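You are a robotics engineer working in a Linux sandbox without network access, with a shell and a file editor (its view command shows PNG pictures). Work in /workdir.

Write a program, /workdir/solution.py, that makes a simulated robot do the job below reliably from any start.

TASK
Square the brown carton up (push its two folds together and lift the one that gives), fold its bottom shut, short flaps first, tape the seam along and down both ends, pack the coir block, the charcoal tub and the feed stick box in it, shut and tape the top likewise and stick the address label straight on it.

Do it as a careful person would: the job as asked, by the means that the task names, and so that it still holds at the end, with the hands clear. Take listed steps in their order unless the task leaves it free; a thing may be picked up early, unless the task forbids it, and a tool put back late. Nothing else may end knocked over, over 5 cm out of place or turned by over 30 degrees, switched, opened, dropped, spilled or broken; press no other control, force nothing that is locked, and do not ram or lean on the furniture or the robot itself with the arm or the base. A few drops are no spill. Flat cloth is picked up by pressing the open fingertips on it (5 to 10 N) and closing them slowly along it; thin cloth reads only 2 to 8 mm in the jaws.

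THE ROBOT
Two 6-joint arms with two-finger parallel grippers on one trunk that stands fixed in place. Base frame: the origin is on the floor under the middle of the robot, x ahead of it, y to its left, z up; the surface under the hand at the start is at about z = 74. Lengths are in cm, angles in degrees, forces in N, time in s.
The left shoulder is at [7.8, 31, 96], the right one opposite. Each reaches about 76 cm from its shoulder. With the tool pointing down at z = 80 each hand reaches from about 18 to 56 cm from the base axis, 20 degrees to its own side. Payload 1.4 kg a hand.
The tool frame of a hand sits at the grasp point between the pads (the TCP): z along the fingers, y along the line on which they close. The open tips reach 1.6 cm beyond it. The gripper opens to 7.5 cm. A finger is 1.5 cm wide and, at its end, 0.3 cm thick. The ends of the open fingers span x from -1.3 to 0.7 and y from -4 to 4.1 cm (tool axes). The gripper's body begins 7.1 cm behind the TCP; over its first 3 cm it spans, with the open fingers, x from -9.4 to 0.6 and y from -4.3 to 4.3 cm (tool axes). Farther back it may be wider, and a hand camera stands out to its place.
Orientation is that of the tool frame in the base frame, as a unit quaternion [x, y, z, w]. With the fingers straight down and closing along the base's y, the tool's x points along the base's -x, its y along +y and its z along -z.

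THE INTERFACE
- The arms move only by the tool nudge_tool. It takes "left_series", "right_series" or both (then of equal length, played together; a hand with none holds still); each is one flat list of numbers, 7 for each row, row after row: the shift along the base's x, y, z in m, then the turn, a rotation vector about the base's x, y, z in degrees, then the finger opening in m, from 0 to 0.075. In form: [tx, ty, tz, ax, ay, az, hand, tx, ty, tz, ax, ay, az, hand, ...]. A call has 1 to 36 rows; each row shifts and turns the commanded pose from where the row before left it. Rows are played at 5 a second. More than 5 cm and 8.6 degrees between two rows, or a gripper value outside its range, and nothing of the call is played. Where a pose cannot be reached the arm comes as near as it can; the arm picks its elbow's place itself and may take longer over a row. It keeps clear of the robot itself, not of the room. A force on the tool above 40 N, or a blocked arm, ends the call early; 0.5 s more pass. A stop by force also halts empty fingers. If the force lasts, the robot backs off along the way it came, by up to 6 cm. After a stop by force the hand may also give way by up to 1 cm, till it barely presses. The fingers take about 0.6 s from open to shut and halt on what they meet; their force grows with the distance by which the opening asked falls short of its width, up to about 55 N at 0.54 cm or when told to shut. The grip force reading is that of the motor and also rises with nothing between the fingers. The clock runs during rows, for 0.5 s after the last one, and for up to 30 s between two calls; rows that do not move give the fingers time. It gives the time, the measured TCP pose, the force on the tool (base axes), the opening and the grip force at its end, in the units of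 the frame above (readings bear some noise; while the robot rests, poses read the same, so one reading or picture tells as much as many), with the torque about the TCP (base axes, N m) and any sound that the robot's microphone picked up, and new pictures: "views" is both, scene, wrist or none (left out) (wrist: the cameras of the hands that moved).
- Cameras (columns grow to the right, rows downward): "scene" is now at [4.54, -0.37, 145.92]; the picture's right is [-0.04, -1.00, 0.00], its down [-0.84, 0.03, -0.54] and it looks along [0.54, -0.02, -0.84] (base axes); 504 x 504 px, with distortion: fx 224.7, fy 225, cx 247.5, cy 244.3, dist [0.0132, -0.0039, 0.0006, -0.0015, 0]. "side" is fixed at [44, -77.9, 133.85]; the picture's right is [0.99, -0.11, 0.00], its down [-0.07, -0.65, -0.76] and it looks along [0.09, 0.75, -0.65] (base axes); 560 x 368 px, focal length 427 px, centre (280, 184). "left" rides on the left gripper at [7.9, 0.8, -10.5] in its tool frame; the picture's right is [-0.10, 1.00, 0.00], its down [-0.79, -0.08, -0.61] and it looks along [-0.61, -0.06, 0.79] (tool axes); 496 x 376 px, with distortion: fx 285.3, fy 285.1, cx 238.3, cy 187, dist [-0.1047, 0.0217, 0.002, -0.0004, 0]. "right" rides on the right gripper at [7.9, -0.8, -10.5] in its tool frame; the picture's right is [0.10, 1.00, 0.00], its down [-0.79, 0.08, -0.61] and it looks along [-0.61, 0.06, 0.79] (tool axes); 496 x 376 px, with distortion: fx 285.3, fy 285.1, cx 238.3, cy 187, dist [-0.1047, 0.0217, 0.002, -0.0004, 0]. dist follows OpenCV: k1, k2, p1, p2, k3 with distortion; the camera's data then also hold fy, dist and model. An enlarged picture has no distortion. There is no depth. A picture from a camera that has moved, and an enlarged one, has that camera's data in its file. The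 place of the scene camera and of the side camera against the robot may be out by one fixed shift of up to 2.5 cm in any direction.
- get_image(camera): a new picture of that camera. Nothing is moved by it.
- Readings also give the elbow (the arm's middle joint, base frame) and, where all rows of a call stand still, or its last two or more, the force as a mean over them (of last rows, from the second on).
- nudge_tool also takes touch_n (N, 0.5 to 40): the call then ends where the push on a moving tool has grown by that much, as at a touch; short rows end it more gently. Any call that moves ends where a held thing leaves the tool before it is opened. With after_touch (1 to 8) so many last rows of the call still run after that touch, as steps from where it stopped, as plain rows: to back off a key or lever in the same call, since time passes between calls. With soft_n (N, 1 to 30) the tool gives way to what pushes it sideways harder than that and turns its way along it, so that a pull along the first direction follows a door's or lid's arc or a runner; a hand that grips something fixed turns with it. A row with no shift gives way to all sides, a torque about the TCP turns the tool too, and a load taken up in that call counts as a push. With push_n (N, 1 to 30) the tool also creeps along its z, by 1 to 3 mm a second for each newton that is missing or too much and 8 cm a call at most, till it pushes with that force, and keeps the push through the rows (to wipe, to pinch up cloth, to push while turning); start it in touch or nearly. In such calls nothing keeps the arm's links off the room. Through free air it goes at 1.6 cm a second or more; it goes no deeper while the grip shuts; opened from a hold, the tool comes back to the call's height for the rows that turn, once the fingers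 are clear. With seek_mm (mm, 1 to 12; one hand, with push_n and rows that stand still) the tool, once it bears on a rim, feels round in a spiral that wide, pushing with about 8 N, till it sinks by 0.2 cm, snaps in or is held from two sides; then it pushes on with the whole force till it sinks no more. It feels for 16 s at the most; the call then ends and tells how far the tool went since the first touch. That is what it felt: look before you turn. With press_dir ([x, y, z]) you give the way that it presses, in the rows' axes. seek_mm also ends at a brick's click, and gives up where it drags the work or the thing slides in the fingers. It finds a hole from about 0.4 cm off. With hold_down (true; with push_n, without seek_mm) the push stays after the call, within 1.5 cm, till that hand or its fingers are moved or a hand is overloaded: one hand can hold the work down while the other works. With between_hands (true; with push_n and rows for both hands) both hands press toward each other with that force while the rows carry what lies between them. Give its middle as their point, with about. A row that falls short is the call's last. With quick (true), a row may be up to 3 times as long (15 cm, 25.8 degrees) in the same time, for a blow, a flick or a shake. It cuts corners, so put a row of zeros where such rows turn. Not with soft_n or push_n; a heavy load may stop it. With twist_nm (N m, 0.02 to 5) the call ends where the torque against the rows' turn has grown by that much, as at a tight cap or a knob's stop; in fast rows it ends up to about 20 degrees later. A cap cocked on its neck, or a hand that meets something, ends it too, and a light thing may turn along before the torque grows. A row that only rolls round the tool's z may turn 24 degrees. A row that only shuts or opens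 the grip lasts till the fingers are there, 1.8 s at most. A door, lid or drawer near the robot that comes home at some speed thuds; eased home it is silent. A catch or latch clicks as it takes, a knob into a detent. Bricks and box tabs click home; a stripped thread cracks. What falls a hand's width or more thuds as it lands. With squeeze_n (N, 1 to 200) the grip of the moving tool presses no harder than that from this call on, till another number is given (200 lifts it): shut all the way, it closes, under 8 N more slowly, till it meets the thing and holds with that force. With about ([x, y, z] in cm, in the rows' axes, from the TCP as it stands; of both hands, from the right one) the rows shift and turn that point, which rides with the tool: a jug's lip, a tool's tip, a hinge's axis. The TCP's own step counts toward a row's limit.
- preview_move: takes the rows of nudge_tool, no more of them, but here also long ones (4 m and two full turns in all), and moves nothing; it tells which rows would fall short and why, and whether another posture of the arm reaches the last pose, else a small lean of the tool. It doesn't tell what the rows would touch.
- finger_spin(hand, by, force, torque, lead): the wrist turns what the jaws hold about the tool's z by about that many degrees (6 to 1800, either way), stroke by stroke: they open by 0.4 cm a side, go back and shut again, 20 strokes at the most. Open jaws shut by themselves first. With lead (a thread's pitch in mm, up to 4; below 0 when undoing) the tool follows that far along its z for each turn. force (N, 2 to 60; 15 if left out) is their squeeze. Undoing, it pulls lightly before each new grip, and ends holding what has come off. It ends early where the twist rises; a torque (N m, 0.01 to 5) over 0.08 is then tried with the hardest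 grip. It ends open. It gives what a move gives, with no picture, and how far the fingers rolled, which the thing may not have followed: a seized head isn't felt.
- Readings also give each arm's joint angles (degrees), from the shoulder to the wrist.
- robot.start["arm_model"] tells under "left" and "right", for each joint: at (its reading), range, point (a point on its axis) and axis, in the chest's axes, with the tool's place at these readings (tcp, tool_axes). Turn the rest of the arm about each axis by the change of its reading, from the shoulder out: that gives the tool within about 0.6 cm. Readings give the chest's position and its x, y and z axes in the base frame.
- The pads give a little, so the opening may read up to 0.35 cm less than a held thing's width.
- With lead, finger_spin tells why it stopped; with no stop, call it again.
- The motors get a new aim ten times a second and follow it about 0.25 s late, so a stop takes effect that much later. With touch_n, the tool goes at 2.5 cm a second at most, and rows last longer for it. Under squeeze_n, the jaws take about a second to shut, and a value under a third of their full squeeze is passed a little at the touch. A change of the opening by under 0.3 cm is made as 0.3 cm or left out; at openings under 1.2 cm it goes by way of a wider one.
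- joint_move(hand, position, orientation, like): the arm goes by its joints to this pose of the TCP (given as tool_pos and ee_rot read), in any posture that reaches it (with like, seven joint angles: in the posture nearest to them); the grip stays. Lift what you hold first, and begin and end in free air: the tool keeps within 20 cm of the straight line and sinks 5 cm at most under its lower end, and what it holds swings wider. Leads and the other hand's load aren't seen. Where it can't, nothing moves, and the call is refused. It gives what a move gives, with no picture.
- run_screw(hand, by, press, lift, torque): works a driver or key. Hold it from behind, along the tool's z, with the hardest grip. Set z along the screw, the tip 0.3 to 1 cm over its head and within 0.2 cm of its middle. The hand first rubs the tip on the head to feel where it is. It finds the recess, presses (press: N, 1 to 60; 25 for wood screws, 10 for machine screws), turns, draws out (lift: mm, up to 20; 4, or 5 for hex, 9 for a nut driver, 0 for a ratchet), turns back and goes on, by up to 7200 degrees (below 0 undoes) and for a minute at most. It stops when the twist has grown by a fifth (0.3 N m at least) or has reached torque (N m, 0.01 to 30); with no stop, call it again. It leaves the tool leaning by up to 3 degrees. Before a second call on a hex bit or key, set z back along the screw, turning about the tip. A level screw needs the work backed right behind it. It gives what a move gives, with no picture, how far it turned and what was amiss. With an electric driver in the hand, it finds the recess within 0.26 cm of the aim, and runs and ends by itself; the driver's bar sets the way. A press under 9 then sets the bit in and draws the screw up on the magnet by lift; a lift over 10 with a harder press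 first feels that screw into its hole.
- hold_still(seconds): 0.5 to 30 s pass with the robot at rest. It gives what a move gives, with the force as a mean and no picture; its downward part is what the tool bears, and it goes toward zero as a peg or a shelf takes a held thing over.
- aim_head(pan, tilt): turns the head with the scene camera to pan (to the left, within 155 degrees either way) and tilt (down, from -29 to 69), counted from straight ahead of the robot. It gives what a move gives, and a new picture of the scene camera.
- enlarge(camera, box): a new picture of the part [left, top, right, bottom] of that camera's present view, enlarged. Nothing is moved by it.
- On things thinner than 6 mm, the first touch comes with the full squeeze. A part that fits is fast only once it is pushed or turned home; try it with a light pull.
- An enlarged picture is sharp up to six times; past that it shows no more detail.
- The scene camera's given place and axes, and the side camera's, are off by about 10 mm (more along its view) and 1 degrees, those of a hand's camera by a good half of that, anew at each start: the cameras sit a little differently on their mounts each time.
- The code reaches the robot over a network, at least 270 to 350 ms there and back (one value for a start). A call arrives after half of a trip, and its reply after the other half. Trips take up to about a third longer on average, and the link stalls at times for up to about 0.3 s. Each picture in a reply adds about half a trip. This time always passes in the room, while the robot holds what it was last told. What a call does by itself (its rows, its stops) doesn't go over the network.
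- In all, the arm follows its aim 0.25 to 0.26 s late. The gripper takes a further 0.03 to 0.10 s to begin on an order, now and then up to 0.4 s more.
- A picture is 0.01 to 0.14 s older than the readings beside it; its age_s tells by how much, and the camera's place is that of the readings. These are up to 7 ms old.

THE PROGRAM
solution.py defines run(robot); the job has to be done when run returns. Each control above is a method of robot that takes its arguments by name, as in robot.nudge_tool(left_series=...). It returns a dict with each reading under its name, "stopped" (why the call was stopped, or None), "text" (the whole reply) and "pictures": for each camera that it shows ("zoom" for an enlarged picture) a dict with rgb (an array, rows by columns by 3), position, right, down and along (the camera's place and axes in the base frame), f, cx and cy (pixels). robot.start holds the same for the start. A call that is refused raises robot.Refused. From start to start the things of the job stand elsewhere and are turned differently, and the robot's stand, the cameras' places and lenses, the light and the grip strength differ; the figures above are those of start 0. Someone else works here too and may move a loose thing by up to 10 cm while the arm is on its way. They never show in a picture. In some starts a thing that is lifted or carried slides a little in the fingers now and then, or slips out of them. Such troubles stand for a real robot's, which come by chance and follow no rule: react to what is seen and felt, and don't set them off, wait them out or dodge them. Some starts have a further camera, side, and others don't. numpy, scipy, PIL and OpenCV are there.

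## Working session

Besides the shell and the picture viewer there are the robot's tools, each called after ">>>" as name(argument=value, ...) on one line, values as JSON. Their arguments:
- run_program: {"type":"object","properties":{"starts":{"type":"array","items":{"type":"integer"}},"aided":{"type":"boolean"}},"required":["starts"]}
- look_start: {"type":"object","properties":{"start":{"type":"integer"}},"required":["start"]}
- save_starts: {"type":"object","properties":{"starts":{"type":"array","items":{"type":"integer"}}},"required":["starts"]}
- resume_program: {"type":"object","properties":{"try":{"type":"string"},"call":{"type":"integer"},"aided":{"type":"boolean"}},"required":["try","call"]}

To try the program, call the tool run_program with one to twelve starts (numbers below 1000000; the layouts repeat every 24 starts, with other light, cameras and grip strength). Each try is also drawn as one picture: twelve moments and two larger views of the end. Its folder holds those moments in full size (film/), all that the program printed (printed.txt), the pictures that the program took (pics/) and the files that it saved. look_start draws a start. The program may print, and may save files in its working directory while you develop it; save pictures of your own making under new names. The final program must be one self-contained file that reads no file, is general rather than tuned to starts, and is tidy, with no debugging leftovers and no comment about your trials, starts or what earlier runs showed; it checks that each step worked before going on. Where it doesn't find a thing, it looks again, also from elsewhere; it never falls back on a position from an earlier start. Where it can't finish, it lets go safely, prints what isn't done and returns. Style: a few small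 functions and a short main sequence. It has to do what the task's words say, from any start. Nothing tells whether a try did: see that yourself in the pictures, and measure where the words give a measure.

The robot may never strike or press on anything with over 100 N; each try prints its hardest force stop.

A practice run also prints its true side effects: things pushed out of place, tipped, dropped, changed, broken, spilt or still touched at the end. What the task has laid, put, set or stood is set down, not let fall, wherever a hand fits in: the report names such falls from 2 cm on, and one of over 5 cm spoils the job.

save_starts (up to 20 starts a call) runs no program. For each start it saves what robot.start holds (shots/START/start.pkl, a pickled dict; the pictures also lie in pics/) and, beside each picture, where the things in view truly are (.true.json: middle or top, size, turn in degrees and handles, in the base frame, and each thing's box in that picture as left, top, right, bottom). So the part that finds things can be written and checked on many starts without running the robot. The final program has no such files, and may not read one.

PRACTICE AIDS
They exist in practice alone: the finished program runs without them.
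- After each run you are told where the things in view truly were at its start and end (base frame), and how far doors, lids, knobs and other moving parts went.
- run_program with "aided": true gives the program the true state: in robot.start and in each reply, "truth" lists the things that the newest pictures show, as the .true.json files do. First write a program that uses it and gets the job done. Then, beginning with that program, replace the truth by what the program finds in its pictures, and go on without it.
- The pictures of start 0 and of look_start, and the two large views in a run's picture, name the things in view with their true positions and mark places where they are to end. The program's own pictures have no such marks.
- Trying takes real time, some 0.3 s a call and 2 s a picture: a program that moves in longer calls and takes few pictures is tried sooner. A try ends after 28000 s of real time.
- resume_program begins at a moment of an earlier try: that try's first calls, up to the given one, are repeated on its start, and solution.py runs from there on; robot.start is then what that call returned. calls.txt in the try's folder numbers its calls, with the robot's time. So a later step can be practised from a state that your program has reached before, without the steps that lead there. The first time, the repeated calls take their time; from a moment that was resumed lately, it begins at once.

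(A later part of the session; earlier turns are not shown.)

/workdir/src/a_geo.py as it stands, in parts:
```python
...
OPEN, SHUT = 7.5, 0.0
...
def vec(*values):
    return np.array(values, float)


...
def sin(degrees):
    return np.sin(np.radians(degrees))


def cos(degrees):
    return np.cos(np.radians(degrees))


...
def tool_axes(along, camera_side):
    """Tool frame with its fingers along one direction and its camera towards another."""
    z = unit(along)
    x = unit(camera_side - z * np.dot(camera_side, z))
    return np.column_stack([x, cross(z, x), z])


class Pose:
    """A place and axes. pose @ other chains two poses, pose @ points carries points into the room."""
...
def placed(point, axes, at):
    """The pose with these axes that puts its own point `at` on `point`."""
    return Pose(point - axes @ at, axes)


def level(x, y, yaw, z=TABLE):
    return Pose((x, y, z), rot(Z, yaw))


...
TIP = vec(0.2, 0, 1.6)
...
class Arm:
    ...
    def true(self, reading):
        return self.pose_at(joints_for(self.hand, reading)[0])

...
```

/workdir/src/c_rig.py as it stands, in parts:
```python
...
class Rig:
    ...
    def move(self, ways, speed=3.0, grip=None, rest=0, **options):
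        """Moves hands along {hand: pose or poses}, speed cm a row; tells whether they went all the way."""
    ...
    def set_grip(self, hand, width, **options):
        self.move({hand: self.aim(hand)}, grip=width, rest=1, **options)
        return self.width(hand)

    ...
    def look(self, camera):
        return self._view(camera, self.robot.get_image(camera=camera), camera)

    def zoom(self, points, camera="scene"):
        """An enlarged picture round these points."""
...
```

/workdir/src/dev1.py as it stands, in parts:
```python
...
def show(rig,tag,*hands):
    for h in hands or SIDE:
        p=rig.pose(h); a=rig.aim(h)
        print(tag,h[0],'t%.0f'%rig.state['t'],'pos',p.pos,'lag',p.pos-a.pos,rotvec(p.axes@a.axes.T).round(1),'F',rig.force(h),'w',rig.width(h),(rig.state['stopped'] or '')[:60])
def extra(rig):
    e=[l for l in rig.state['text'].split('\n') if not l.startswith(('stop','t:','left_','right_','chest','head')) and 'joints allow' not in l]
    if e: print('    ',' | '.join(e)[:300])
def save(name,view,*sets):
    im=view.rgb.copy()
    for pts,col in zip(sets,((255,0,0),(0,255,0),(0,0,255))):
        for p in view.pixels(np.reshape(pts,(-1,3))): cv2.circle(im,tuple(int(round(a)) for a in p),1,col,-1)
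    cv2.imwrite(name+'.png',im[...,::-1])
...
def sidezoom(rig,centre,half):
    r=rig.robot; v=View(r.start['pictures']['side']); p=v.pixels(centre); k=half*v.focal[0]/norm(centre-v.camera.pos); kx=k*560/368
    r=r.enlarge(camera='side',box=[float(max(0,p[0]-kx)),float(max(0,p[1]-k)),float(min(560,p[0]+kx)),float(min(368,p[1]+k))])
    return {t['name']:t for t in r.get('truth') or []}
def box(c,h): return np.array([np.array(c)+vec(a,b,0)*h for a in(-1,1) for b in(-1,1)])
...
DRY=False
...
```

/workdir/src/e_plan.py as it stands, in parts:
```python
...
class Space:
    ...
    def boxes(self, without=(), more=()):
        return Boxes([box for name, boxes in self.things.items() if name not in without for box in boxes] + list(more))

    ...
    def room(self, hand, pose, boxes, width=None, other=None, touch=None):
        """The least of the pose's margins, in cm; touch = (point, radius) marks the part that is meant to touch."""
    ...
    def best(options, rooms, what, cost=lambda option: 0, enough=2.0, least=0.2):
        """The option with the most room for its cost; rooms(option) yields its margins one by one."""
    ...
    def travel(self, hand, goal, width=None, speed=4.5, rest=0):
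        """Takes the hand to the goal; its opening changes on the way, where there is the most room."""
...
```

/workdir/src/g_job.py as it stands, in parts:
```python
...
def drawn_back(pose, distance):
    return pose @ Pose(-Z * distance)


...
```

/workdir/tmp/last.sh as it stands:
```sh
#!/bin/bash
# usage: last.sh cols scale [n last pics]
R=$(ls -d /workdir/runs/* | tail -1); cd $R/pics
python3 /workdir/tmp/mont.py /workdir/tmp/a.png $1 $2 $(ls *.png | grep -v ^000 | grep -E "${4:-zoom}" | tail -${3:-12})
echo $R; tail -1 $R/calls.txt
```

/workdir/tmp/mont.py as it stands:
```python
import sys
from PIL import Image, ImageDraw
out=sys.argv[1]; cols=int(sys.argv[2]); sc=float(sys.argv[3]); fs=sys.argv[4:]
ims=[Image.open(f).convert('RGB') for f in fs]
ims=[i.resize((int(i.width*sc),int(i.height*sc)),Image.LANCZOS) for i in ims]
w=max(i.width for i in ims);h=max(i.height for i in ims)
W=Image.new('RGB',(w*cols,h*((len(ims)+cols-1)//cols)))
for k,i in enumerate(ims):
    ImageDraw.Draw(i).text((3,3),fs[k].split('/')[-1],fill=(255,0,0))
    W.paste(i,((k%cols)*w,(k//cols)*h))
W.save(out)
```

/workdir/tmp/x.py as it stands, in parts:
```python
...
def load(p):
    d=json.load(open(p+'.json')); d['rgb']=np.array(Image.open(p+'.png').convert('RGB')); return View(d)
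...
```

```bash
cd /workdir && cat src/dev1.py src/harness.py tmp/e.py tmp/e_square.py m tmp/dry.py
```

```text
np.set_printoptions(precision=2, suppress=True, linewidth=160)
def T(rig, cam='scene'):
    r=rig.robot.get_image(camera=cam); return {t['name']:t for t in r.get('truth') or []}
def angles(T):
    s=[]
    for n,t in T.items():
        if 'now' in t:
            w=n.split()[2:]; s.append('%s%s=%.0f'%('K' if w[0]=='back' else w[0][0].upper(),w[1][0],t['now']))
    return ' '.join(sorted(s,key=lambda a:a[1]+a[0]))
def flat_truth(T):
    b=T['brown carton back wall']; yaw=bearing(-np.array(b['axis'])); c=np.array(b['centre'])+15*heading(yaw+90); return level(c[0],c[1],yaw)
def show(rig,tag,*hands):
    for h in hands or SIDE:
        p=rig.pose(h); a=rig.aim(h)
        print(tag,h[0],'t%.0f'%rig.state['t'],'pos',p.pos,'lag',p.pos-a.pos,rotvec(p.axes@a.axes.T).round(1),'F',rig.force(h),'w',rig.width(h),(rig.state['stopped'] or '')[:60])
def extra(rig):
    e=[l for l in rig.state['text'].split('\n') if not l.startswith(('stop','t:','left_','right_','chest','head')) and 'joints allow' not in l]
    if e: print('    ',' | '.join(e)[:300])
def save(name,view,*sets):
    im=view.rgb.copy()
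    for pts,col in zip(sets,((255,0,0),(0,255,0),(0,0,255))):
        for p in view.pixels(np.reshape(pts,(-1,3))): cv2.circle(im,tuple(int(round(a)) for a in p),1,col,-1)
    cv2.imwrite(name+'.png',im[...,::-1])
def travel(rig,h,goal,**kw):
    return rig.move({h:rig.joint_way(h,rig.aim(h),goal)},speed=4,**kw)
def cal(job):
    rig=job.rig; carton=flat_truth({t['name']:t for t in rig.robot.start['truth']})
    S=Survey(rig,carton)
    rig.move({h:PARK[h] for h in SIDE},speed=4)
    S.add(rig.zoom(carton@(FLAT_CORNERS*1.25)),45)
    for h in ('right','left'):
        views=[]
        for k,pose in enumerate(survey_poses(rig,h,S.carton@FLAT_MIDDLE,7)):
            travel(rig,h,pose,rest=2); v=rig.look(h); views.append(v)
            if k in(0,3,6): find_mount(rig.arms[h],views); rig.locate(v)
            if not S.add(v,66 if k<2 else 36): print('skip',h,k)
        travel(rig,h,PARK[h])
    job.flat=S.carton; job.T=T(rig)
def sidezoom(rig,centre,half):
    r=rig.robot; v=View(r.start['pictures']['side']); p=v.pixels(centre); k=half*v.focal[0]/norm(centre-v.camera.pos); kx=k*560/368
    r=r.enlarge(camera='side',box=[float(max(0,p[0]-kx)),float(max(0,p[1]-k)),float(min(560,p[0]+kx)),float(min(368,p[1]+k))])
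    return {t['name']:t for t in r.get('truth') or []}
def box(c,h): return np.array([np.array(c)+vec(a,b,0)*h for a in(-1,1) for b in(-1,1)])
def ortho(view,origin,ex,ey,x0,x1,y0,y1,k=30,grid=True):
    "picture of the plane origin+x*ex+y*ey with a cm grid"
    xs=np.arange(x0,x1,1/k); ys=np.arange(y1,y0,-1/k); P=origin+xs[None,:,None]*ex+ys[:,None,None]*ey
    px=view.pixels(P).astype(np.float32); im=cv2.remap(view.rgb,px[...,0],px[...,1],cv2.INTER_CUBIC).copy()
    if grid:
        for x in range(int(np.ceil(x0)),int(x1)+1):
            for y in range(int(np.ceil(y0)),int(y1)+1): cv2.circle(im,(int((x-x0)*k),int((y1-y)*k)),2 if x%5==0 and y%5==0 else 1,(255,0,0) if x and y else (0,255,0),-1)
    return im
def keep(name,obj):
    import pickle; pickle.dump(obj,open(name+'.pkl','wb'))
def tip(frame,p,axes,at=TIP): return placed(frame@vec(*p),frame.axes@axes,at)
def tipof(rig,h,frame,at=TIP): return frame.inverse()@(rig.pose(h)@at)
def st(rig,tag,frame,*hands):
    for h in hands or SIDE:
        print(tag,h[0],'tip',tipof(rig,h,frame),'cmd',frame.inverse()@(rig.aim(h)@TIP),'F',(rig.force(h)@frame.axes).round(0),(rig.state['stopped'] or '')[:40])
def zs(rig,c,h=20,tag=''):
    px=View(rig.robot.start['pictures']['scene']); v=rig.zoom(box(c,h)); t={t['name']:t for t in rig.robot.log[-1][3].get('truth') or []}
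    print('  ',tag,angles(t),*['%s y%s t%s'%(x['centre'],x['yaw'],x['tilt']) for n,x in t.items() if n=='brown carton']); return t
_move=Rig.move
def _dbg(s,ways,**k):
    ok=_move(s,ways,**k)
    if not ok and not k.get('touch_n'): print('  !! call',s.robot.n,[l[:230] for l in s.state['text'].split('\n') if 'reach' in l or l.startswith('stop')],[s.state[h+'_joint angles'] for h in ways])
    return ok
Rig.move=_dbg
def allT(rig,cams=('scene','side')):
    t={}
    for c in cams:
        if c in rig.robot.start['pictures']: t.update(T(rig,c))
    return t
def fit_carton(t,prior):
    c=prior.changed(); obs={}
    for n,x in t.items():
        if n.startswith('brown carton') and 'now' in x:
            w=n.split()[2:]
            if w[1]=='wall':
                c.angle=180-x['now'] if w[0]=='back' else x['now']; obs[w[0]]=x['centre']
            else:
                k=(w[0],BOTTOM if w[1]=='bottom' else TOP); c.flaps[k]=x['now']; obs[k]=x['centre']
    if 'brown carton' in t: obs['front']=t['brown carton']['centre']
    if len(obs)<3: print('few parts',list(obs)); return c
    P=c.changed(pose=Pose()).panels(); a=np.array([P[k][0].pos for k in obs]); b=np.array(list(obs.values()))
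    R=Rotation.align_vectors(b-b.mean(0),a-a.mean(0))[0].as_matrix(); c.pose=Pose(b.mean(0)-R@a.mean(0),R); c.err=abs(c.pose@a-b).max(); return c
def cshow(c,tag=''):
    print('  ',tag,'carton',c.stance().round(1),'roll %.0f z %.1f'%(np.degrees(c.pose.axes[2,1]),c.corners()[:,2].min()-TABLE),'ang %.1f'%c.angle,' '.join('%s%s=%.0f'%(k[0][0],'bt'[k[1]>0],a) for k,a in sorted(c.flaps.items(),key=lambda i:i[0][::-1]) if abs(a)>1.5))
def see(job,tag='',h=22,side=False):
    "true carton state, from a scene zoom's truth"
    if DRY: return {}
    rig=job.rig; c=job.carton.pose@vec(0,0,7); rig.zoom(box(c,h)); t={t['name']:t for t in rig.robot.log[-1][3].get('truth') or []}
    if side: t.update(sidezoom(rig,c,h*.8))
    job.carton=fit_carton(t,job.carton); job.expect(job.carton); cshow(job.carton,tag); return t
def tbox(x,grow=0): return (level(*x['centre'][:2],x['yaw'],x['centre'][2]),np.array(x['size'])/2+grow)
def setup(job):
    rig=job.rig; job.space=S=Space(rig); job.carton=Carton(job.flat); t=job.T=allT(rig)
    for n in('coir block','charcoal tub','feed stick box','green tape gun'): S.things[n]=[tbox(t[n])]
    l=t['address label']; S.things['feeder']=[(level(*l['centre'][:2],l['yaw']+90,77.75)@Pose((1.5,0,0)),vec(7.5,6,3.8))]
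    S.things['carton']=job.carton.boxes(); see(job,'start')
DRY=False
def why(S,h,pose,boxes,width,other=None):
    q,m=S.rig.arms[h].joints(pose); b=S.balls(h,pose,width,q); g=boxes.gaps(b)
    return 'q%s m%.0f box%.1f@%d stand%.1f'%(q.round(0),m,g.min(),g.argmin(),S.stand.gaps(b[:-2]).min())+('' if other is None else ' other%.1f'%ball_gap(b,other))
_best=Space.best
def _best2(options,rooms,what,*a,**k):
    options=list(options)
    try:
        t0=time.time(); o=_best(options,rooms,what,*a,**k)
        print('   >',what,[(x[:,2].round(1),x[:,0].round(1)) if getattr(x,'shape',0)==(3,3) else x for x in (o if isinstance(o,tuple) else [o])],'room %.1f'%min(rooms(o)),'%.0fs'%(time.time()-t0)); return o
    except Failed:
        R=sorted([(-min(r),i,r) for i,o in enumerate(options) for r in [list(rooms(o))]])
        for _,i,r in R[:3]: print('  no',what,options[i],np.array(r))
        raise
Space.best=staticmethod(_best2)

def see_carton(job): see(job,side=True)
def see_gun(job):
    if DRY: return
    rig=job.rig; c=job.gun.pos; rig.zoom(box(c,20)); t={t['name']:t for t in rig.robot.log[-1][3].get('truth') or []}
    if 'green tape gun' not in t: t=sidezoom(rig,c,18)
    if 'green tape gun' in t: x=t['green tape gun']; print('  gun want',job.gun.pos,round(bearing(job.gun.axes[:,0])),'is',x['centre'],x['yaw'],x.get('tilt')); expect_gun(job,level(*x['centre'][:2],x['yaw']))
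def see_good(job,name):
    if DRY: return
    rig=job.rig; rig.zoom(np.vstack([box(job.goods[name].pos,10),box(job.carton.middle(),16)])); t={t['name']:t for t in rig.robot.log[-1][3].get('truth') or []}
    if name not in t: t=T(rig,'right')
    if name in t:
        x=t[name]; F=level(*job.carton.stance()[:3]); print('  ',name,x['centre'],x['yaw'],x.get('tilt'),'in carton',F.inverse()@x['centre'])
        if name in job.space.things: expect_good(job,name,level(*x['centre'][:2],x['yaw']))
Pose.__repr__=lambda p:'P(%.1f,%.1f,%.1f;%.0f)'%(*p.pos,bearing(p.axes[:,0]))

import pickle as _pk, traceback as _tb, sys as _sys, types as _ty, time
class _Count:
    def __init__(s,robot,n,start): s._r=robot; s.n=n; s.start=start; s.Refused=robot.Refused; s.log=[]
    def __getattr__(s,name):
        def call(**kw):
            s.n+=1; r=getattr(s._r,name)(**kw); s.log.append((s.n,name,kw,r)); return r
        return call
def _reg():
    m=_ty.ModuleType('sol'); _sys.modules['sol']=m
    for k,v in list(globals().items()):
        if isinstance(v,type) and v.__module__ in(__name__,'builtins','sol') and k[0].isupper() and k!='Rotation':
            try: v.__module__='sol'; setattr(m,k,v)
            except TypeError: pass
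def run(robot):
    _reg()
    if _RESUME:
        n,start,job=_pk.load(open(_RESUME,'rb')); r=_Count(robot,n,start); job.rig.robot=r; job.rig.state=robot.start if 'left_tool_pos' in robot.start else job.rig.state
    else:
        r=_Count(robot,0,robot.start); job=Job(r)
    try:
        for step in PLAN:
            step(job); job.rig.robot=None
            _pk.dump((r.n,r.start,job),open('ck_%s.pkl'%step.__name__,'wb')); job.rig.robot=r
            print('-- %s done, call %d, t %.0f'%(step.__name__,r.n,job.rig.state['t']))
    except Exception:
        print(_tb.format_exc()[-900:])
    if _LOG: _pk.dump(r.log,open('log.pkl','wb'))
    if _AWAY: robot.aim_head(pan=120,tilt=0)
def init(job):
    job.edge=29; job.space.things.pop('green tape gun'); expect_gun(job,level(46.9,-49,5)); job.home=job.gun; job.place=vec(43,-20,30)
def up(job): stand_up(job,('back',BOTTOM),job.place)
def pre(job): crease(job,('left',BOTTOM)); crease(job,('right',BOTTOM))
def probe(job,h): show(job.rig,'probe',h); see(job,side=True)
def shorts(job): push_flaps(job,SHORT,BOTTOM)
def overb(job): overbend(job,('left',BOTTOM)); overbend(job,('right',BOTTOM))
def longs(job): assert DRY or min(job.carton.flaps[w,BOTTOM] for w in SHORT)>82; crease(job,('front',BOTTOM)); crease(job,('back',BOTTOM))
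def gunturn(job): job.park('left'); lay_gun_ready(job)
def gs(job,tag):
    if DRY: return
    rig=job.rig; F=job.seam; g=F.inverse()@rig.pose('right')@job.gun_grip.inverse()
    print(tag,'roller',g@ROLLER,'lean %.0f'%np.degrees(np.arctan2(-g.axes[1,0],-g.axes[2,0])),'F',(rig.force('right')@F.axes).round(0),'L',tipof(rig,'left',F),(rig.force('left')@F.axes).round(0),(rig.state['stopped'] or '')[:50],[l for l in rig.state['text'].split('\n') if 'heard' in l])
def gunpick(job,end=BOTTOM):
    take_gun(job,TAPING_GRIP); see(job); job.seam=F=seam_frame(job.carton,end); job.space.travel('right',gun_pose(job,F,-16,-5,-22)); gs(job,'ready')
def first(job,end=BOTTOM):
    F=job.seam; job.held=hold_flaps(job,F,end); gs(job,'held'); see(job); job.seam=F=seam_frame(job.carton,end) if not DRY else F
    job.seam=tape_first_end(job,F) if not DRY else (roll_along(job,F,[(0,1.2,0,0,0)]),F)[1]; gs(job,'half'); see(job)
def hold2(job):
    lift_off(job,job.held); job.held=hold_carton(job,job.seam); gs(job,'hold2'); see(job,side=True)
def second(job):
    F=job.seam
    job.along=tape_last_end(job,F) if not DRY else 12.5; gs(job,'down'); see(job)
def cut(job):
    F=job.seam
    for l in(35,25,15): roll_along(job,F,[(job.along,-5.5,l,-5,0)]); gs(job,'cut')
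    roll_along(job,F,[(15,-5.5,20,0,0),(16,3,20,0,0),(0,6,0,0,0)],1.5); gs(job,'off'); lift_off(job,job.held); see(job)
    job.park('left'); job.space.travel('right',job.gun@job.gun_grip+Z*10); see(job,side=True)
def leave(job): leave_gun(job,job.gun)
def flip(job): lay_over(job,(45,-20,20))
def up2(job): stand_up(job,('front',TOP),job.place)
def probe2(job,c):
    if DRY: return
    print('want',c.stance().round(1)); job.expect(c); see(job,side=True); st(job.rig,'   ',job.carton.pose)
def flip(job): tip_over(job,(49,-17,25))
def up2(job): tip_over(job,job.place)
def goods(job):
    job.goods={}
    for n in SIZES: p=job.space.things[n][0][0]; expect_good(job,n,level(*p.pos[:2],bearing(p.axes[:,0])))
    job.park(); see_good(job,COIR)
def pcoir(job): pack(job,COIR,1)
def pfeed(job): pack(job,FEED,-1)
def ptub(job): pack(job,TUB,1)
def inhand(job,h,name,tag=''):
    if DRY: return
    rig=job.rig; t=T(rig,h); p=rig.pose(h)
    print(tag,'w',rig.width(h),'gf',rig.state[h+'_gripper_force'],'F',rig.force(h),*([p.inverse()@t[name]['centre'],'yaw',t[name]['yaw'],round(bearing(p.axes[:,0])),'tilt',t[name].get('tilt')] if name in t else ['unseen']))
def near(job): bring_near(job,COIR)
def slip(job):
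    rig=job.rig; g=good_grip(COIR,2.5,15); pose=like_poses(COIR,job.goods[COIR])[0]
    pose=job.space.best(like_poses(COIR,job.goods[COIR]), lambda pose: grasp_rooms(job,"right",COIR,pose@g),'')
    take_good(job,'right',COIR,pose,g); inhand(job,'right',COIR,'lift')
    p=rig.aim('right')
    for k in range(4):
        rig.move({'right':[p+Z*4,p-Z*3,p]},speed=2); inhand(job,'right',COIR,'bob')
    for k in range(3):
        rig.move({'right':[p.turned(rot(Z,-40),p@-WRIST_TO_TCP),p]},speed=3); inhand(job,'right',COIR,'turn')
def slip(job):
    rig=job.rig; g=good_grip(COIR,2.5,15); S=job.space
    pose=job.space.best(like_poses(COIR,job.goods[COIR]), lambda pose: grasp_rooms(job,"right",COIR,pose@g),'')
    take_good(job,'right',COIR,pose,g); inhand(job,'right',COIR,'lift')
    w=S.way('right',way_in(job.carton,COIR,1,8)[0]@g,5.2); print(len(w))
    for k in range(0,len(w),6):
        ok=rig.move({'right':w[k:k+6]},speed=3); inhand(job,'right',COIR,'%d %s'%(k,rig.pose('right').pos))
        if not ok: break
def tpre(job): crease(job,('left',TOP)); crease(job,('right',TOP))
def tshorts(job): push_flaps(job,SHORT,TOP)
def toverb(job): overbend(job,('left',TOP)); overbend(job,('right',TOP))
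def tlongs(job): assert DRY or min(job.carton.flaps[w,TOP] for w in SHORT)>80; crease(job,('front',TOP)); crease(job,('back',TOP))
def ttape(job): tape_seam(job,TOP); job.park(); see_carton(job)
def ghome(job): move_gun(job,[job.home]); job.park()
def tpress(job): push_flaps(job,LONG,TOP)
G0=level(46.9,-49,5); ROLLER=vec(14.2,-5.1,3.0)
def grasp(t,x=-5.5): return Pose((x,-1.7,2.6),tool_axes(vec(sin(t),0,-cos(t)),-X))
def gun_at(p,d,lean):
    gx=-(Z*cos(lean)+d*sin(lean)); gy=-d*cos(lean)+Z*sin(lean)
    return placed(p,np.column_stack([gx,gy,cross(gx,gy)]),ROLLER)
def gs(job,tag):
    rig=job.rig; g=rig.pose('right')@job.g.inverse(); a=rig.aim('right')@job.g.inverse()
    print(tag,'roller',g@ROLLER,'cmd',a@ROLLER,'F',rig.force('right').round(0),'T',rig.state['right_torque'],'w',rig.width('right'),(rig.state['stopped'] or '')[:50]); extra(rig)

def ease(job):
    rig,S=job.rig,job.space; F=job.flat; c=Carton(F); L,R=rig.arms['left'],rig.arms['right']
    LA=tool_axes(vec(sin(32),-.15,-cos(32)),Y); hold=lambda u,w:tip(F,(u,0,w),LA)
    RA=tool_axes(vec(0,sin(8),-cos(8)),-X)
    at=lambda th,d:tip(F,(-3,-11-15*cos(th)-.2+d,max(.15,15*sin(th)-.3-th/70)),RA)
    push=lambda th,f:R.pressing(at(th,0),F.axes@vec(0,f,2*(th>3)))
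    S.travel('right',at(0,-1)+Z*8,width=0); rig.move({'right':at(0,-1)+Z*1},speed=2); rig.move({'right':at(0,-1)-Z*1.5},speed=.3,touch_n=7); st(rig,'table',F,'right')
    S.travel('left',hold(-13.8,4),width=0); rig.move({'left':hold(-13.8,-1.5)},speed=.3,touch_n=7); z0=tipof(rig,'left',F)[2]; st(rig,'table',F,'left')
    H=lambda f:L.pressing(hold(-12.0,z0+.3),F.axes@vec(0,-f,-16))
    rig.move({'left':[hold(-13.8,z0+.65),hold(-12.0,z0+.65),hold(-12.0,z0+.2),H(0)]},speed=.4,rest=2); st(rig,'hold',F,'left')
    rig.move({'right':[at(0,-1),push(0,7)],'left':[H(0),H(3)]},speed=.5,rest=1); st(rig,'push',F)
    for a,b in((4,30),(30,60),(60,85)):
        rig.move({'right':[push(th,np.interp(th,(20,60),(7,3))) for th in np.linspace(a,b,7)]},speed=.6,rest=1); st(rig,'arc%d'%b,F); see(job)
    rig.move({'right':[at(70,0),at(55,0),at(36,0),at(36,-2.5)+Z*3],'left':[H(2),H(0),H(0),H(0)]},speed=1); rig.move({'left':[hold(-12,.5),hold(-13.5,2),hold(-17,5)]},speed=1); see(job,'released')
    assert job.carton.angle>8 or DRY
BACK=vec(-2.2,0,-.2)


def bend(job,top,shift):
    rig,S=job.rig,job.space; c=job.carton; F=c.pose; th0=c.angle; L,R=rig.arms['left'],rig.arms['right']
    RA=tool_axes(vec(0,sin(40),-cos(40)),-X); UP=TIP+vec(0,1.5,0)*np.sign(RA[1,1])
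    slide=lambda th:-shift*min(1,max(0,(th-th0)/(95-th0)))
    LA=lambda th:tool_axes(vec(.3,0,0)+rot(X,-np.interp(th,(40,90,110),(20,40,50)))@-Z,-X)
    left=lambda th,f,d=0:L.pressing(tip(F,(-1,11.1+.3/sin(th)-.9/np.tan(np.radians(th))+slide(th)-d,1.3),LA(th)),F.axes@vec(0,-f,0))
    over=lambda th:np.interp(th,(35,50,70,90,110),(4,3.3,2.5,2,1.5))
    height=lambda th:.7+15*sin(th)
    right=lambda th,f,d=0,z=None:R.pressing(tip(F,(-1,-11-15*cos(th)+over(th)+slide(th)+d,z or height(th)),RA,UP),F.axes@vec(0,f,0))
    S.travel('left',left(th0,0,-1)+Z*8,width=0); rig.move({'left':left(th0,0,-1)},speed=1.5)
    S.travel('right',right(th0,0,-6)+Z*2,width=3); rig.move({'right':[right(th0,0,-5)+Z*.6,right(th0,0,-1)+Z*.3]},speed=1.5); st(rig,'at',F); see(job,'at',side=True)
    ths=np.linspace(th0,108,16)
    rig.move({'left':[left(t,2) for t in ths],'right':[right(t,2,0,height(min(t,90))) for t in ths]},speed=.8,rest=1); st(rig,'sq',F); see(job,'108',side=True)
    rig.move({'right':[right(111,1),right(116,0),right(116,0)],'left':[left(110,0),left(110,0,-2),left(110,0,-5)+Z*2]},speed=.8)
    rig.move({'left':left(110,0,-13)+Z*16}); see(job,'left off')
    rig.move({'right':[right(a,0) for a in np.linspace(116,top,6)]},speed=.8,rest=2); st(rig,'top',F,'right'); see(job,'top')
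    rig.move({'right':[right(a,0) for a in np.linspace(top,95,8)]+[right(95,0,-3)+Z*4]},speed=1.2)
    see(job,'released')
def square(job): bend(job,142,8)
#!/usr/bin/env python3
"""m step1,step2,.. [RUN CKPT] [+log] [+stay] : builds solution.py = src/[a-y]_*.py + dev1 + tmp/e.py + harness"""
import sys,glob,os,pickle,pickletools
os.chdir('/workdir'); fl=[x for x in sys.argv[1:] if x[0]=='+']; a=[x for x in sys.argv[1:] if x[0]!='+']
src=''.join(open(f).read() for f in sorted(glob.glob('src/[a-y]_*.py'))+['src/dev1.py','tmp/e.py'])
res=None
if len(a)>1:
    runs=[r for r in sorted(glob.glob('/workdir/runs/*'+('' if a[1]=='last' else a[1]+'*'))) if os.path.exists(r+'/ck_%s.pkl'%a[2])]
    res=runs[-1]+'/ck_%s.pkl'%a[2]
    n=next(arg for op,arg,_ in pickletools.genops(open(res,'rb')) if op.name.startswith('BININT'))
    print('resume',os.path.basename(runs[-1]),'call',n)
open('solution.py','w').write(src+'\nPLAN=[%s]\n_RESUME=%r\n_LOG=%r\n_AWAY=%r\n'%(a[0],res,'+log' in fl,'+away' in fl)+open('src/harness.py').read())
compile(open('solution.py').read(),'solution.py','exec')
if '+nodry' not in fl: os.system('python3 tmp/dry.py 0'+(' +v' if '+v' in fl else ''))
"""dry run of solution.py on a kinematic mock (no contacts; pictures are the start's)"""
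import sys,os,pickle,copy,numpy as np
os.makedirs('/tmp/dry',exist_ok=True); os.chdir('/tmp/dry')
g={'__name__':'sol'}; exec(compile(open('/workdir/solution.py').read(),'solution.py','exec'),g); globals().update({k:v for k,v in g.items() if k[0]!='_'})
g['DRY']=True
def _fake():
    g['_n']=g.get('_n',0)+1
    return g['_n']
_rp=g['roller_place']; g['roller_place']=lambda job,seam:(lambda p:p+vec(0,3*(p[2]>0),-3*(p[1]>11.5)))(_rp(job,seam))
class Refused(Exception): pass
class Mock:
    Refused=Refused
    def __init__(s):
        g['_reg']()
        if g['_RESUME']: n,s.s0,job=pickle.load(open(g['_RESUME'],'rb')); st=job.rig.state
        else: st=s.s0=pickle.load(open('/workdir/shots/%s/start.pkl'%(sys.argv[1] if sys.argv[1:] else 0),'rb'))
        s.start=dict(st); s.st=dict(st)
        s.p={h:(job.rig.sent[h] if g['_RESUME'] else Pose(st[h+'_tool_pos'],Rotation.from_quat(st[h+'_ee_rot']).as_matrix())) for h in SIDE}
    def out(s,**k):
        for h,p in s.p.items(): s.st[h+'_tool_pos']=list(p.pos); s.st[h+'_ee_rot']=list(Rotation.from_matrix(p.axes).as_quat())
        s.st.update(stopped=None,text=''); return dict(s.st,**k)
    def nudge_tool(s,**k):
        text=''
        for h in SIDE:
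            if h+'_series' in k:
                R=np.reshape(k[h+'_series'],(-1,7)); assert 1<=len(R)<=36
                for r in R:
                    assert norm(r[:3])<=.05 and norm(r[3:6])<=8.6,('row too long',r)
                    s.p[h]=Pose(s.p[h].pos+r[:3]*100,from_rotvec(r[3:6])@s.p[h].axes); q,m=joints_for(h,s.p[h])
                    if m<-2.5 and not text: text='!'; print('   DRY: limit',h,q.round(0),round(m))
                s.st[h+'_gripper_width']=R[-1,6]*100; s.st['t']+=len(R)*.2/(1+('left_series' in k and 'right_series' in k))
        return s.out()
    def get_image(s,camera): return s.out(pictures={camera:s.s0['pictures'][camera]})
    def enlarge(s,camera,box): return s.out(pictures={'zoom':s.s0['pictures'][camera]})
    def __getattr__(s,n): return lambda **k: s.out()
import io,contextlib
b=io.StringIO()
with contextlib.redirect_stdout(b): g['run'](Mock())
o=b.getvalue().split('\n'); tb=[i for i,l in enumerate(o) if 'Traceback' in l or l.startswith('  File')]
print('\n'.join([l for l in (o[:tb[0]] if tb else o) if 'DRY' in l or l.startswith('--') or '+v' in sys.argv]+(o[tb[0]:] if tb else [])))
```

```bash
cd /workdir && python - <<'E'
import json,glob,numpy as np
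for s in range(24):
    t={}
    for f in glob.glob(f'shots/{s}/pics/*.true.json'):
        d=json.load(open(f))
        d=d if isinstance(d,list) else d.get('things',d)
        for x in d: t[x['name']]=x
    l=t.get('address label'); f=t.get('label feeder')
    print(s,l and (l['centre'],l['yaw'],l['size']),f and (f['centre'],f['yaw'],f['size']))
    if s==0: print(l); print(list(t))
E
ls shots/0/pics; cat tmp/ld.py
```

```text
0 ([62.9, 12.0, 81.5], -83.0, [7.6, 11.4, 0.0]) None
{'name': 'address label', 'centre': [62.9, 12.0, 81.5], 'size': [7.6, 11.4, 0.0], 'yaw': -83.0, 'tilt': 0, 'foot_top_z': [81.4, 81.6]}
['coir block', 'brown carton inside', 'charcoal tub', 'feed stick box', 'address label', 'brown carton back bottom flap', 'brown carton front bottom flap', 'brown carton right bottom flap', 'brown carton left bottom flap', 'brown carton back wall', 'brown carton right wall', 'brown carton left wall', 'brown carton back top flap', 'brown carton front top flap', 'brown carton left top flap', 'green tape gun']
1 ([54.5, 7.0, 81.5], -90.0, [7.6, 11.4, 0.0]) None
2 ([57.8, 14.6, 81.5], -83.0, [7.6, 11.4, 0.0]) ([60.4, 14.9, 77.7], -83.0, [12.0, 11.8, 7.5])
3 ([57.6, 18.4, 81.5], -99.0, [7.6, 11.4, 0.0]) ([60.2, 18.0, 77.7], -99.0, [12.0, 11.8, 7.5])
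4 ([55.8, 4.0, 81.5], -116.0, [7.6, 11.4, 0.0]) ([58.1, 2.9, 77.7], -116.0, [12.0, 11.8, 7.5])
5 ([52.9, 14.2, 81.5], -91.0, [7.6, 11.4, 0.0]) ([55.5, 14.2, 77.7], -91.0, [12.0, 11.8, 7.5])
6 ([51.5, 8.1, 81.5], -104.0, [7.6, 11.4, 0.0]) None
7 ([62.2, -5.1, 81.5], -84.0, [7.6, 11.4, 0.0]) None
8 ([63.6, 3.3, 81.5], -84.0, [7.6, 11.4, 0.0]) None
9 ([50.4, 8.6, 81.5], -93.0, [7.6, 11.4, 0.0]) ([53.0, 8.5, 77.7], -93.0, [12.0, 11.8, 7.5])
10 ([55.9, 6.2, 81.5], -116.0, [7.6, 11.4, 0.0]) ([58.2, 5.0, 77.7], -116.0, [12.0, 11.8, 7.5])
11 ([56.0, 2.8, 81.5], -110.0, [7.6, 11.4, 0.0]) ([58.5, 1.9, 77.7], -110.0, [12.0, 11.8, 7.5])
12 ([61.0, 14.3, 81.5], -111.0, [7.6, 11.4, 0.0]) ([63.4, 13.4, 77.7], -111.0, [12.0, 11.8, 7.5])
13 ([53.6, 7.9, 81.5], -96.0, [7.6, 11.4, 0.0]) None
14 ([57.8, 9.7, 81.5], -88.0, [7.6, 11.4, 0.0]) ([60.4, 9.8, 77.7], -88.0, [12.0, 11.8, 7.5])
15 ([54.5, 12.0, 81.5], -90.0, [7.6, 11.4, 0.0]) ([57.1, 12.0, 77.7], -90.0, [12.0, 11.8, 7.5])
16 ([66.7, 5.4, 81.5], -97.0, [7.6, 11.4, 0.0]) None
17 ([44.6, 15.0, 81.5], -68.0, [7.6, 11.4, 0.0]) ([47.0, 15.9, 77.7], -68.0, [12.0, 11.8, 7.5])
18 ([57.1, 8.7, 81.5], -76.0, [7.6, 11.4, 0.0]) None
19 ([57.1, 3.8, 81.5], -99.0, [7.6, 11.4, 0.0]) None
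20 ([63.4, 8.7, 81.5], -89.0, [7.6, 11.4, 0.0]) ([66.0, 8.8, 77.7], -89.0, [12.0, 11.8, 7.5])
21 ([64.5, -3.0, 81.5], -90.0, [7.6, 11.4, 0.0]) None
22 ([60.4, -0.5, 81.5], -102.0, [7.6, 11.4, 0.0]) ([62.9, -1.1, 77.7], -102.0, [12.0, 11.8, 7.5])
23 ([66.6, -2.1, 81.5], -86.0, [7.6, 11.4, 0.0]) None
000_left.json
000_left.png
000_left.true.json
000_right.json
000_right.png
000_right.true.json
000_scene.json
000_scene.png
000_scene.true.json
000_side.json
000_side.png
000_side.true.json
import glob,sys,types,pickle
__name__='sol'
exec(''.join(open(f).read() for f in sorted(glob.glob('/workdir/src/[a-y]_*.py'))+['/workdir/src/dev1.py']))
m=types.ModuleType('sol'); m.__dict__.update(globals()); sys.modules['sol']=m
def ck(run,name): return pickle.load(open(glob.glob('/workdir/runs/%s*/ck_%s.pkl'%(run,name))[0],'rb'))[2]
```

```bash
cd /workdir && cat > src/m_label.py <<'E'


# ---------------------------------------------------------------- the address label

LABEL_HALF = vec(5.7, 3.8, 0)
FEEDER = Pose((2.6, 0, -3.75)), vec(5.9, 6, 3.75)


def expect_label(job, pose):
    """The label's frame has x along it, away from the end that sticks out of the feeder."""
    job.label = pose
    job.space.things["feeder"] = [(pose @ FEEDER[0], FEEDER[1])]


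def label_grip(pitch, side, depth=1.5):
    """The tool pose that pinches the label's near end by its faces."""
    return placed(X * (depth - LABEL_HALF[0]), tool_axes(vec(cos(pitch), 0, -sin(pitch)), Y * side), Z * TIP[2])
E
cat >> tmp/e.py <<'E'
def lnear(job):
    rig,space=job.rig,job.space
    expect_label(job,level(62.9,12,7,81.5)); boxes=space.boxes()
    pose=lambda o: job.label@label_grip(*o)
    o=job.lo=space.best(product(range(0,41,5),(1,-1)),lambda o:[space.room('left',pose(o),boxes,3,touch=(pose(o)@TIP,5)),space.room('left',drawn_back(pose(o),6),boxes,3)],'take the label',lambda o:abs(o[0]-10)/30)
    space.travel('left',drawn_back(pose(o),6),width=3,rest=2); rig.look('left')
    rig.move({'left':pose(o)},speed=1,rest=2); show(rig,'at','left'); rig.look('left'); lz(job)
def lz(job,c=None,h=9):
    if DRY: return
    rig=job.rig; c=job.label@vec(-3,0,0) if c is None else c; rig.zoom(box(c,h)); t={t['name']:t for t in rig.robot.log[-1][3].get('truth') or []}
    t.update(sidezoom(rig,c,h))
    print('  ',t.get('address label'))
def ltake(job):
    rig=job.rig; p=job.label@label_grip(*job.lo); d=job.label.axes[:,0]
    rig.set_grip('left',SHUT); show(rig,'shut','left'); rig.look('left')
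    for k in (1,2,3):
        rig.move({'left':p-d*3.5*k+Z*2*k},speed=.6,rest=2); show(rig,'pull','left'); extra(rig); lz(job,rig.pose('left')@vec(0,0,4))
    rig.look('left')
E
./m lnear,ltake 067 ghome +v
```

```text
   > take the label [10, 1] room 4.1 0s
at l t1198 pos [57.17 11.3  81.78] lag [-0.  0.  0.] [0. 0. 0.] F [0.9 0.1 0.8] w 3.0 
-- lnear done, call 457, t 1198
shut l t1198 pos [57.17 11.3  81.78] lag [ 0. -0.  0.] [-0. -0. -0.] F [0.9 0.1 0.8] w 0.0 
pull l t1200 pos [53.69 10.87 83.78] lag [ 0. -0. -0.] [ 0.  0. -0.] F [0.9 0.1 0.8] w 0.0 
     
pull l t1202 pos [50.22 10.44 85.78] lag [-0. -0.  0.] [ 0. -0. -0.] F [0.9 0.1 0.8] w 0.0 
     
pull l t1204 pos [46.75 10.02 87.78] lag [ 0. -0.  0.] [-0. -0. -0.] F [0.9 0.1 0.8] w 0.0 
     
-- ltake done, call 463, t 1204

resume 067_start0 call 452
```

>>> resume_program(try="067_start0", call=452, aided=true)

```text
start 0: the program ran to its end; ended at 1217 s after 19 calls; force stops 0; side effects: swap label is still touched; picture: runs/068_start0/film.png
truly, at the start (base frame, cm): coir block middle [48.6, 3.6, 75.8], turned 7.0 degrees; brown carton inside top [40.8, -13.5, 81.8], turned -93.0 degrees; charcoal tub middle [68.4, -2.0, 76.8], turned -6.0 degrees; feed stick box middle [50.8, 15.9, 75.5], turned -97.0 degrees; address label middle [62.9, 12.0, 81.5], turned -83.0 degrees; brown carton back bottom flap middle [35.5, -28.2, 75.1], turned to 0.0 degrees (shut 90.0, open 0.0); brown carton front bottom flap middle [36.3, -13.2, 74.2], turned to 0.0 degrees (shut 90.0, open 0.0); brown carton right bottom flap middle [35.7, -31.7, 74.4], turned to -0.0 degrees (shut 90.0, open 0.0); brown carton left bottom flap middle [36.9, -9.7, 74.8], turned to 0.0 degrees (shut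 90.0, open 0.0); brown carton back wall middle [44.4, -28.7, 75.1], turned to 178.0 degrees (shut 90.0, open 0.0); brown carton right wall middle [44.1, -32.2, 74.4], turned to 2.0 degrees (shut 90.0, open 0.0); brown carton left wall middle [45.4, -10.2, 74.8], turned to 2.0 degrees (shut 90.0, open 0.0); brown carton back top flap middle [53.2, -29.2, 75.1], turned to 0.0 degrees (shut 90.0, open 0.0); brown carton front top flap middle [54.1, -14.2, 74.2], turned to 0.0 degrees (shut 90.0, open 0.0); brown carton left top flap middle [53.9, -10.7, 74.8], turned to 0.0 degrees (shut 90.0, open 0.0); green tape gun middle [46.9, -49.0, 76.9], turned 5.0 degrees
truly, at the end (base frame, cm): brown carton middle [50.2, -17.2, 79.2], turned -58.0 degrees; coir block middle [47.9, -18.9, 76.5], turned 121.0 degrees; address label middle [52.2, 10.7, 85.6], turned -83.0 degrees; label feeder middle [65.5, 12.3, 77.7], turned -83.0 degrees; brown carton left wall middle [37.7, -11.8, 79.2], turned to 89.8 degrees (shut 90.0, open 0.0); brown carton left top flap middle [39.8, -15.1, 83.9], turned to 90.0 degrees (shut 90.0, open 0.0); brown carton back top flap middle [40.4, -23.4, 84.3], turned to 90.3 degrees (shut 90.0, open 0.0); brown carton back wall middle [37.1, -25.4, 79.2], turned to 90.2 degrees (shut 90.0, open 0.0); brown carton left bottom flap middle [39.8, -15.1, 74.5], turned to 89.7 degrees (shut 90.0, open 0.0); brown carton front top flap middle [46.9, -19.3, 84.3], turned to 90.3 degrees (shut 90.0, open 0.0); brown carton right top flap middle [47.5, -27.6, 83.9], turned to 90.0 degrees (shut 90.0, open 0.0); green tape gun middle [46.1, -49.4, 76.9], turned 5.0 degrees; brown carton right wall middle [49.6, -30.8, 79.2], turned to 89.8 degrees (shut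 90.0, open 0.0)
truly, parts that move: brown carton back bottom flap turns from 90 (shut) to 0 (open) degrees: 0 at the start, 0 to 0 on the way, 0 at the end; brown carton front bottom flap turns from 90 (shut) to 0 (open) degrees: 0 at the start, 0 to 0 on the way, 0 at the end; brown carton right bottom flap turns from 90 (shut) to 0 (open) degrees: -0 at the start, -0 to 89.7 on the way, 89.7 at the end; brown carton left bottom flap turns from 90 (shut) to 0 (open) degrees: 0 at the start, 0 to 89.7 on the way, 89.7 at the end; brown carton back wall turns from 90 (shut) to 0 (open) degrees: 178 at the start, 90.2 to 178 on the way, 90.2 at the end; brown carton right wall turns from 90 (shut) to 0 (open) degrees: 2 at the start, 2 to 89.8 on the way, 89.8 at the end; brown carton left wall turns from 90 (shut) to 0 (open) degrees: 2 at the start, 2 to 89.8 on the way, 89.8 at the end; brown carton back top flap turns from 90 (shut) to 0 (open) degrees: 0 at the start, 0 to 90.3 on the way, 90.3 at the end
   > take the label [10, 1] room 4.1 0s
at l t1202 pos [57.04 11.23 82.07] lag [-0.13 -0.06  0.29] [-0.4 -0.2 -0.5] F [-2.2  1.   1.8] w 2.99 
   {'name': 'address label', 'centre': [62.9, 12.0, 81.5], 'size': [7.6, 11.4, 0.0], 'yaw': -83.0, 'tilt': 0, 'foot_top_z': [81.4, 81.6]}
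-- lnear done, call 459, t 1202
shut l t1204 pos [57.07 11.23 82.46] lag [-0.1  -0.07  0.68] [-0.2 -0.9 -0. ] F [-1.4  0.8  1.9] w 0.02 
pull l t1208 pos [53.61 10.8  83.82] lag [-0.08 -0.07  0.04] [ 0.3  0.5 -0.6] F [ 1.2 -0.9 -1.4] w 0.02 
   {'name': 'address label', 'centre': [59.5, 11.7, 82.5], 'size': [7.6, 11.4, 0.0], 'yaw': -83.0, 'tilt': 12, 'foot_top_z': [81.5, 83.6]}
pull l t1211 pos [50.08 10.44 85.95] lag [-0.14 -0.01  0.17] [ 0.3  0.4 -0.5] F [ 0.5 -0.7 -1.6] w 0.02 
   {'name': 'address label', 'centre': [55.6, 11.3, 83.6], 'size': [7.6, 11.4, 0.0], 'yaw': -83.0, 'tilt': 26, 'foot_top_z': [81.5, 85.8]}
pull l t1215 pos [46.64  9.88 87.92] lag [-0.11 -0.13  0.14] [ 0.2  0.3 -0.5] F [ 1.7 -1.2 -1.8] w 0.02 
   {'name': 'address label', 'centre': [52.2, 10.7, 85.6], 'size': [7.6, 11.4, 0.0], 'yaw': -83.0, 'tilt': 27, 'foot_top_z': [83.3, 87.8]}
-- ltake done, call 471, t 1215
```

```bash
cd /workdir && tmp/last.sh 4 0.65 12 'zoom|left'
```

```text
/workdir/runs/068_start0
471 1216.3 s get_image
```

View /workdir/tmp/a.png

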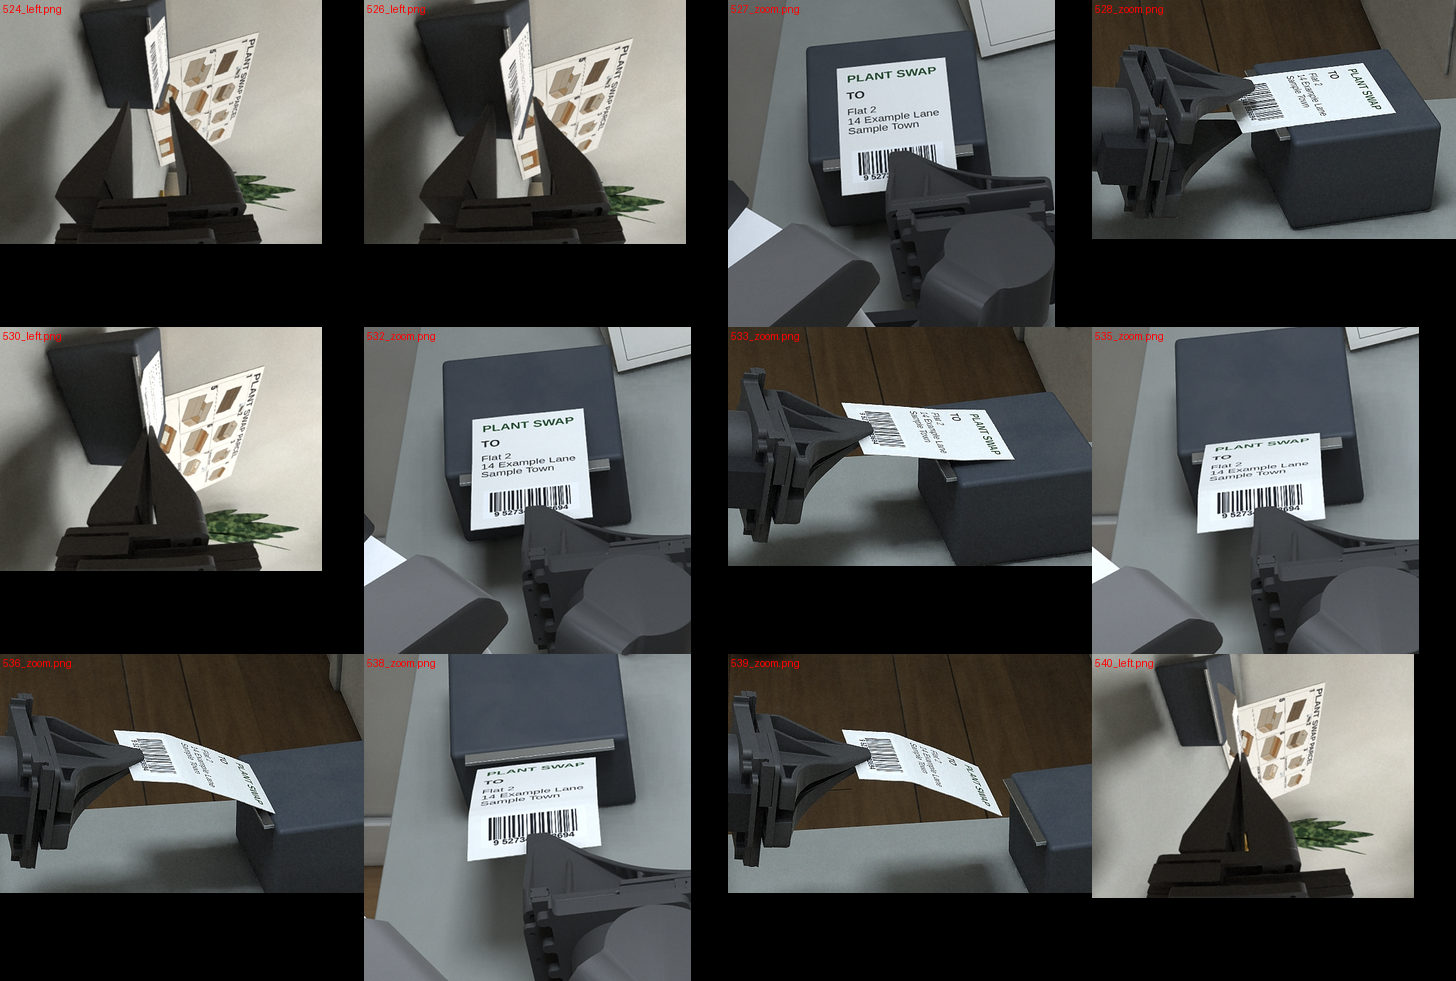

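```bash
cd /workdir && ls tmp/*.png | head -30; grep -l '"box"' runs/00[3-9]*/pics/*.json 2>/dev/null | head; python - <<'E'
from PIL import Image
im=Image.open('runs/068_start0/pics/540_left.png').rotate(90,expand=True); print(im.size)
im.crop((60,100,300,280)).resize((1200,900),Image.BICUBIC).save('tmp/a.png')
E
```

```text
tmp/015_start1.png
tmp/015_start15.png
tmp/a.png
tmp/b.png
(376, 496)
```

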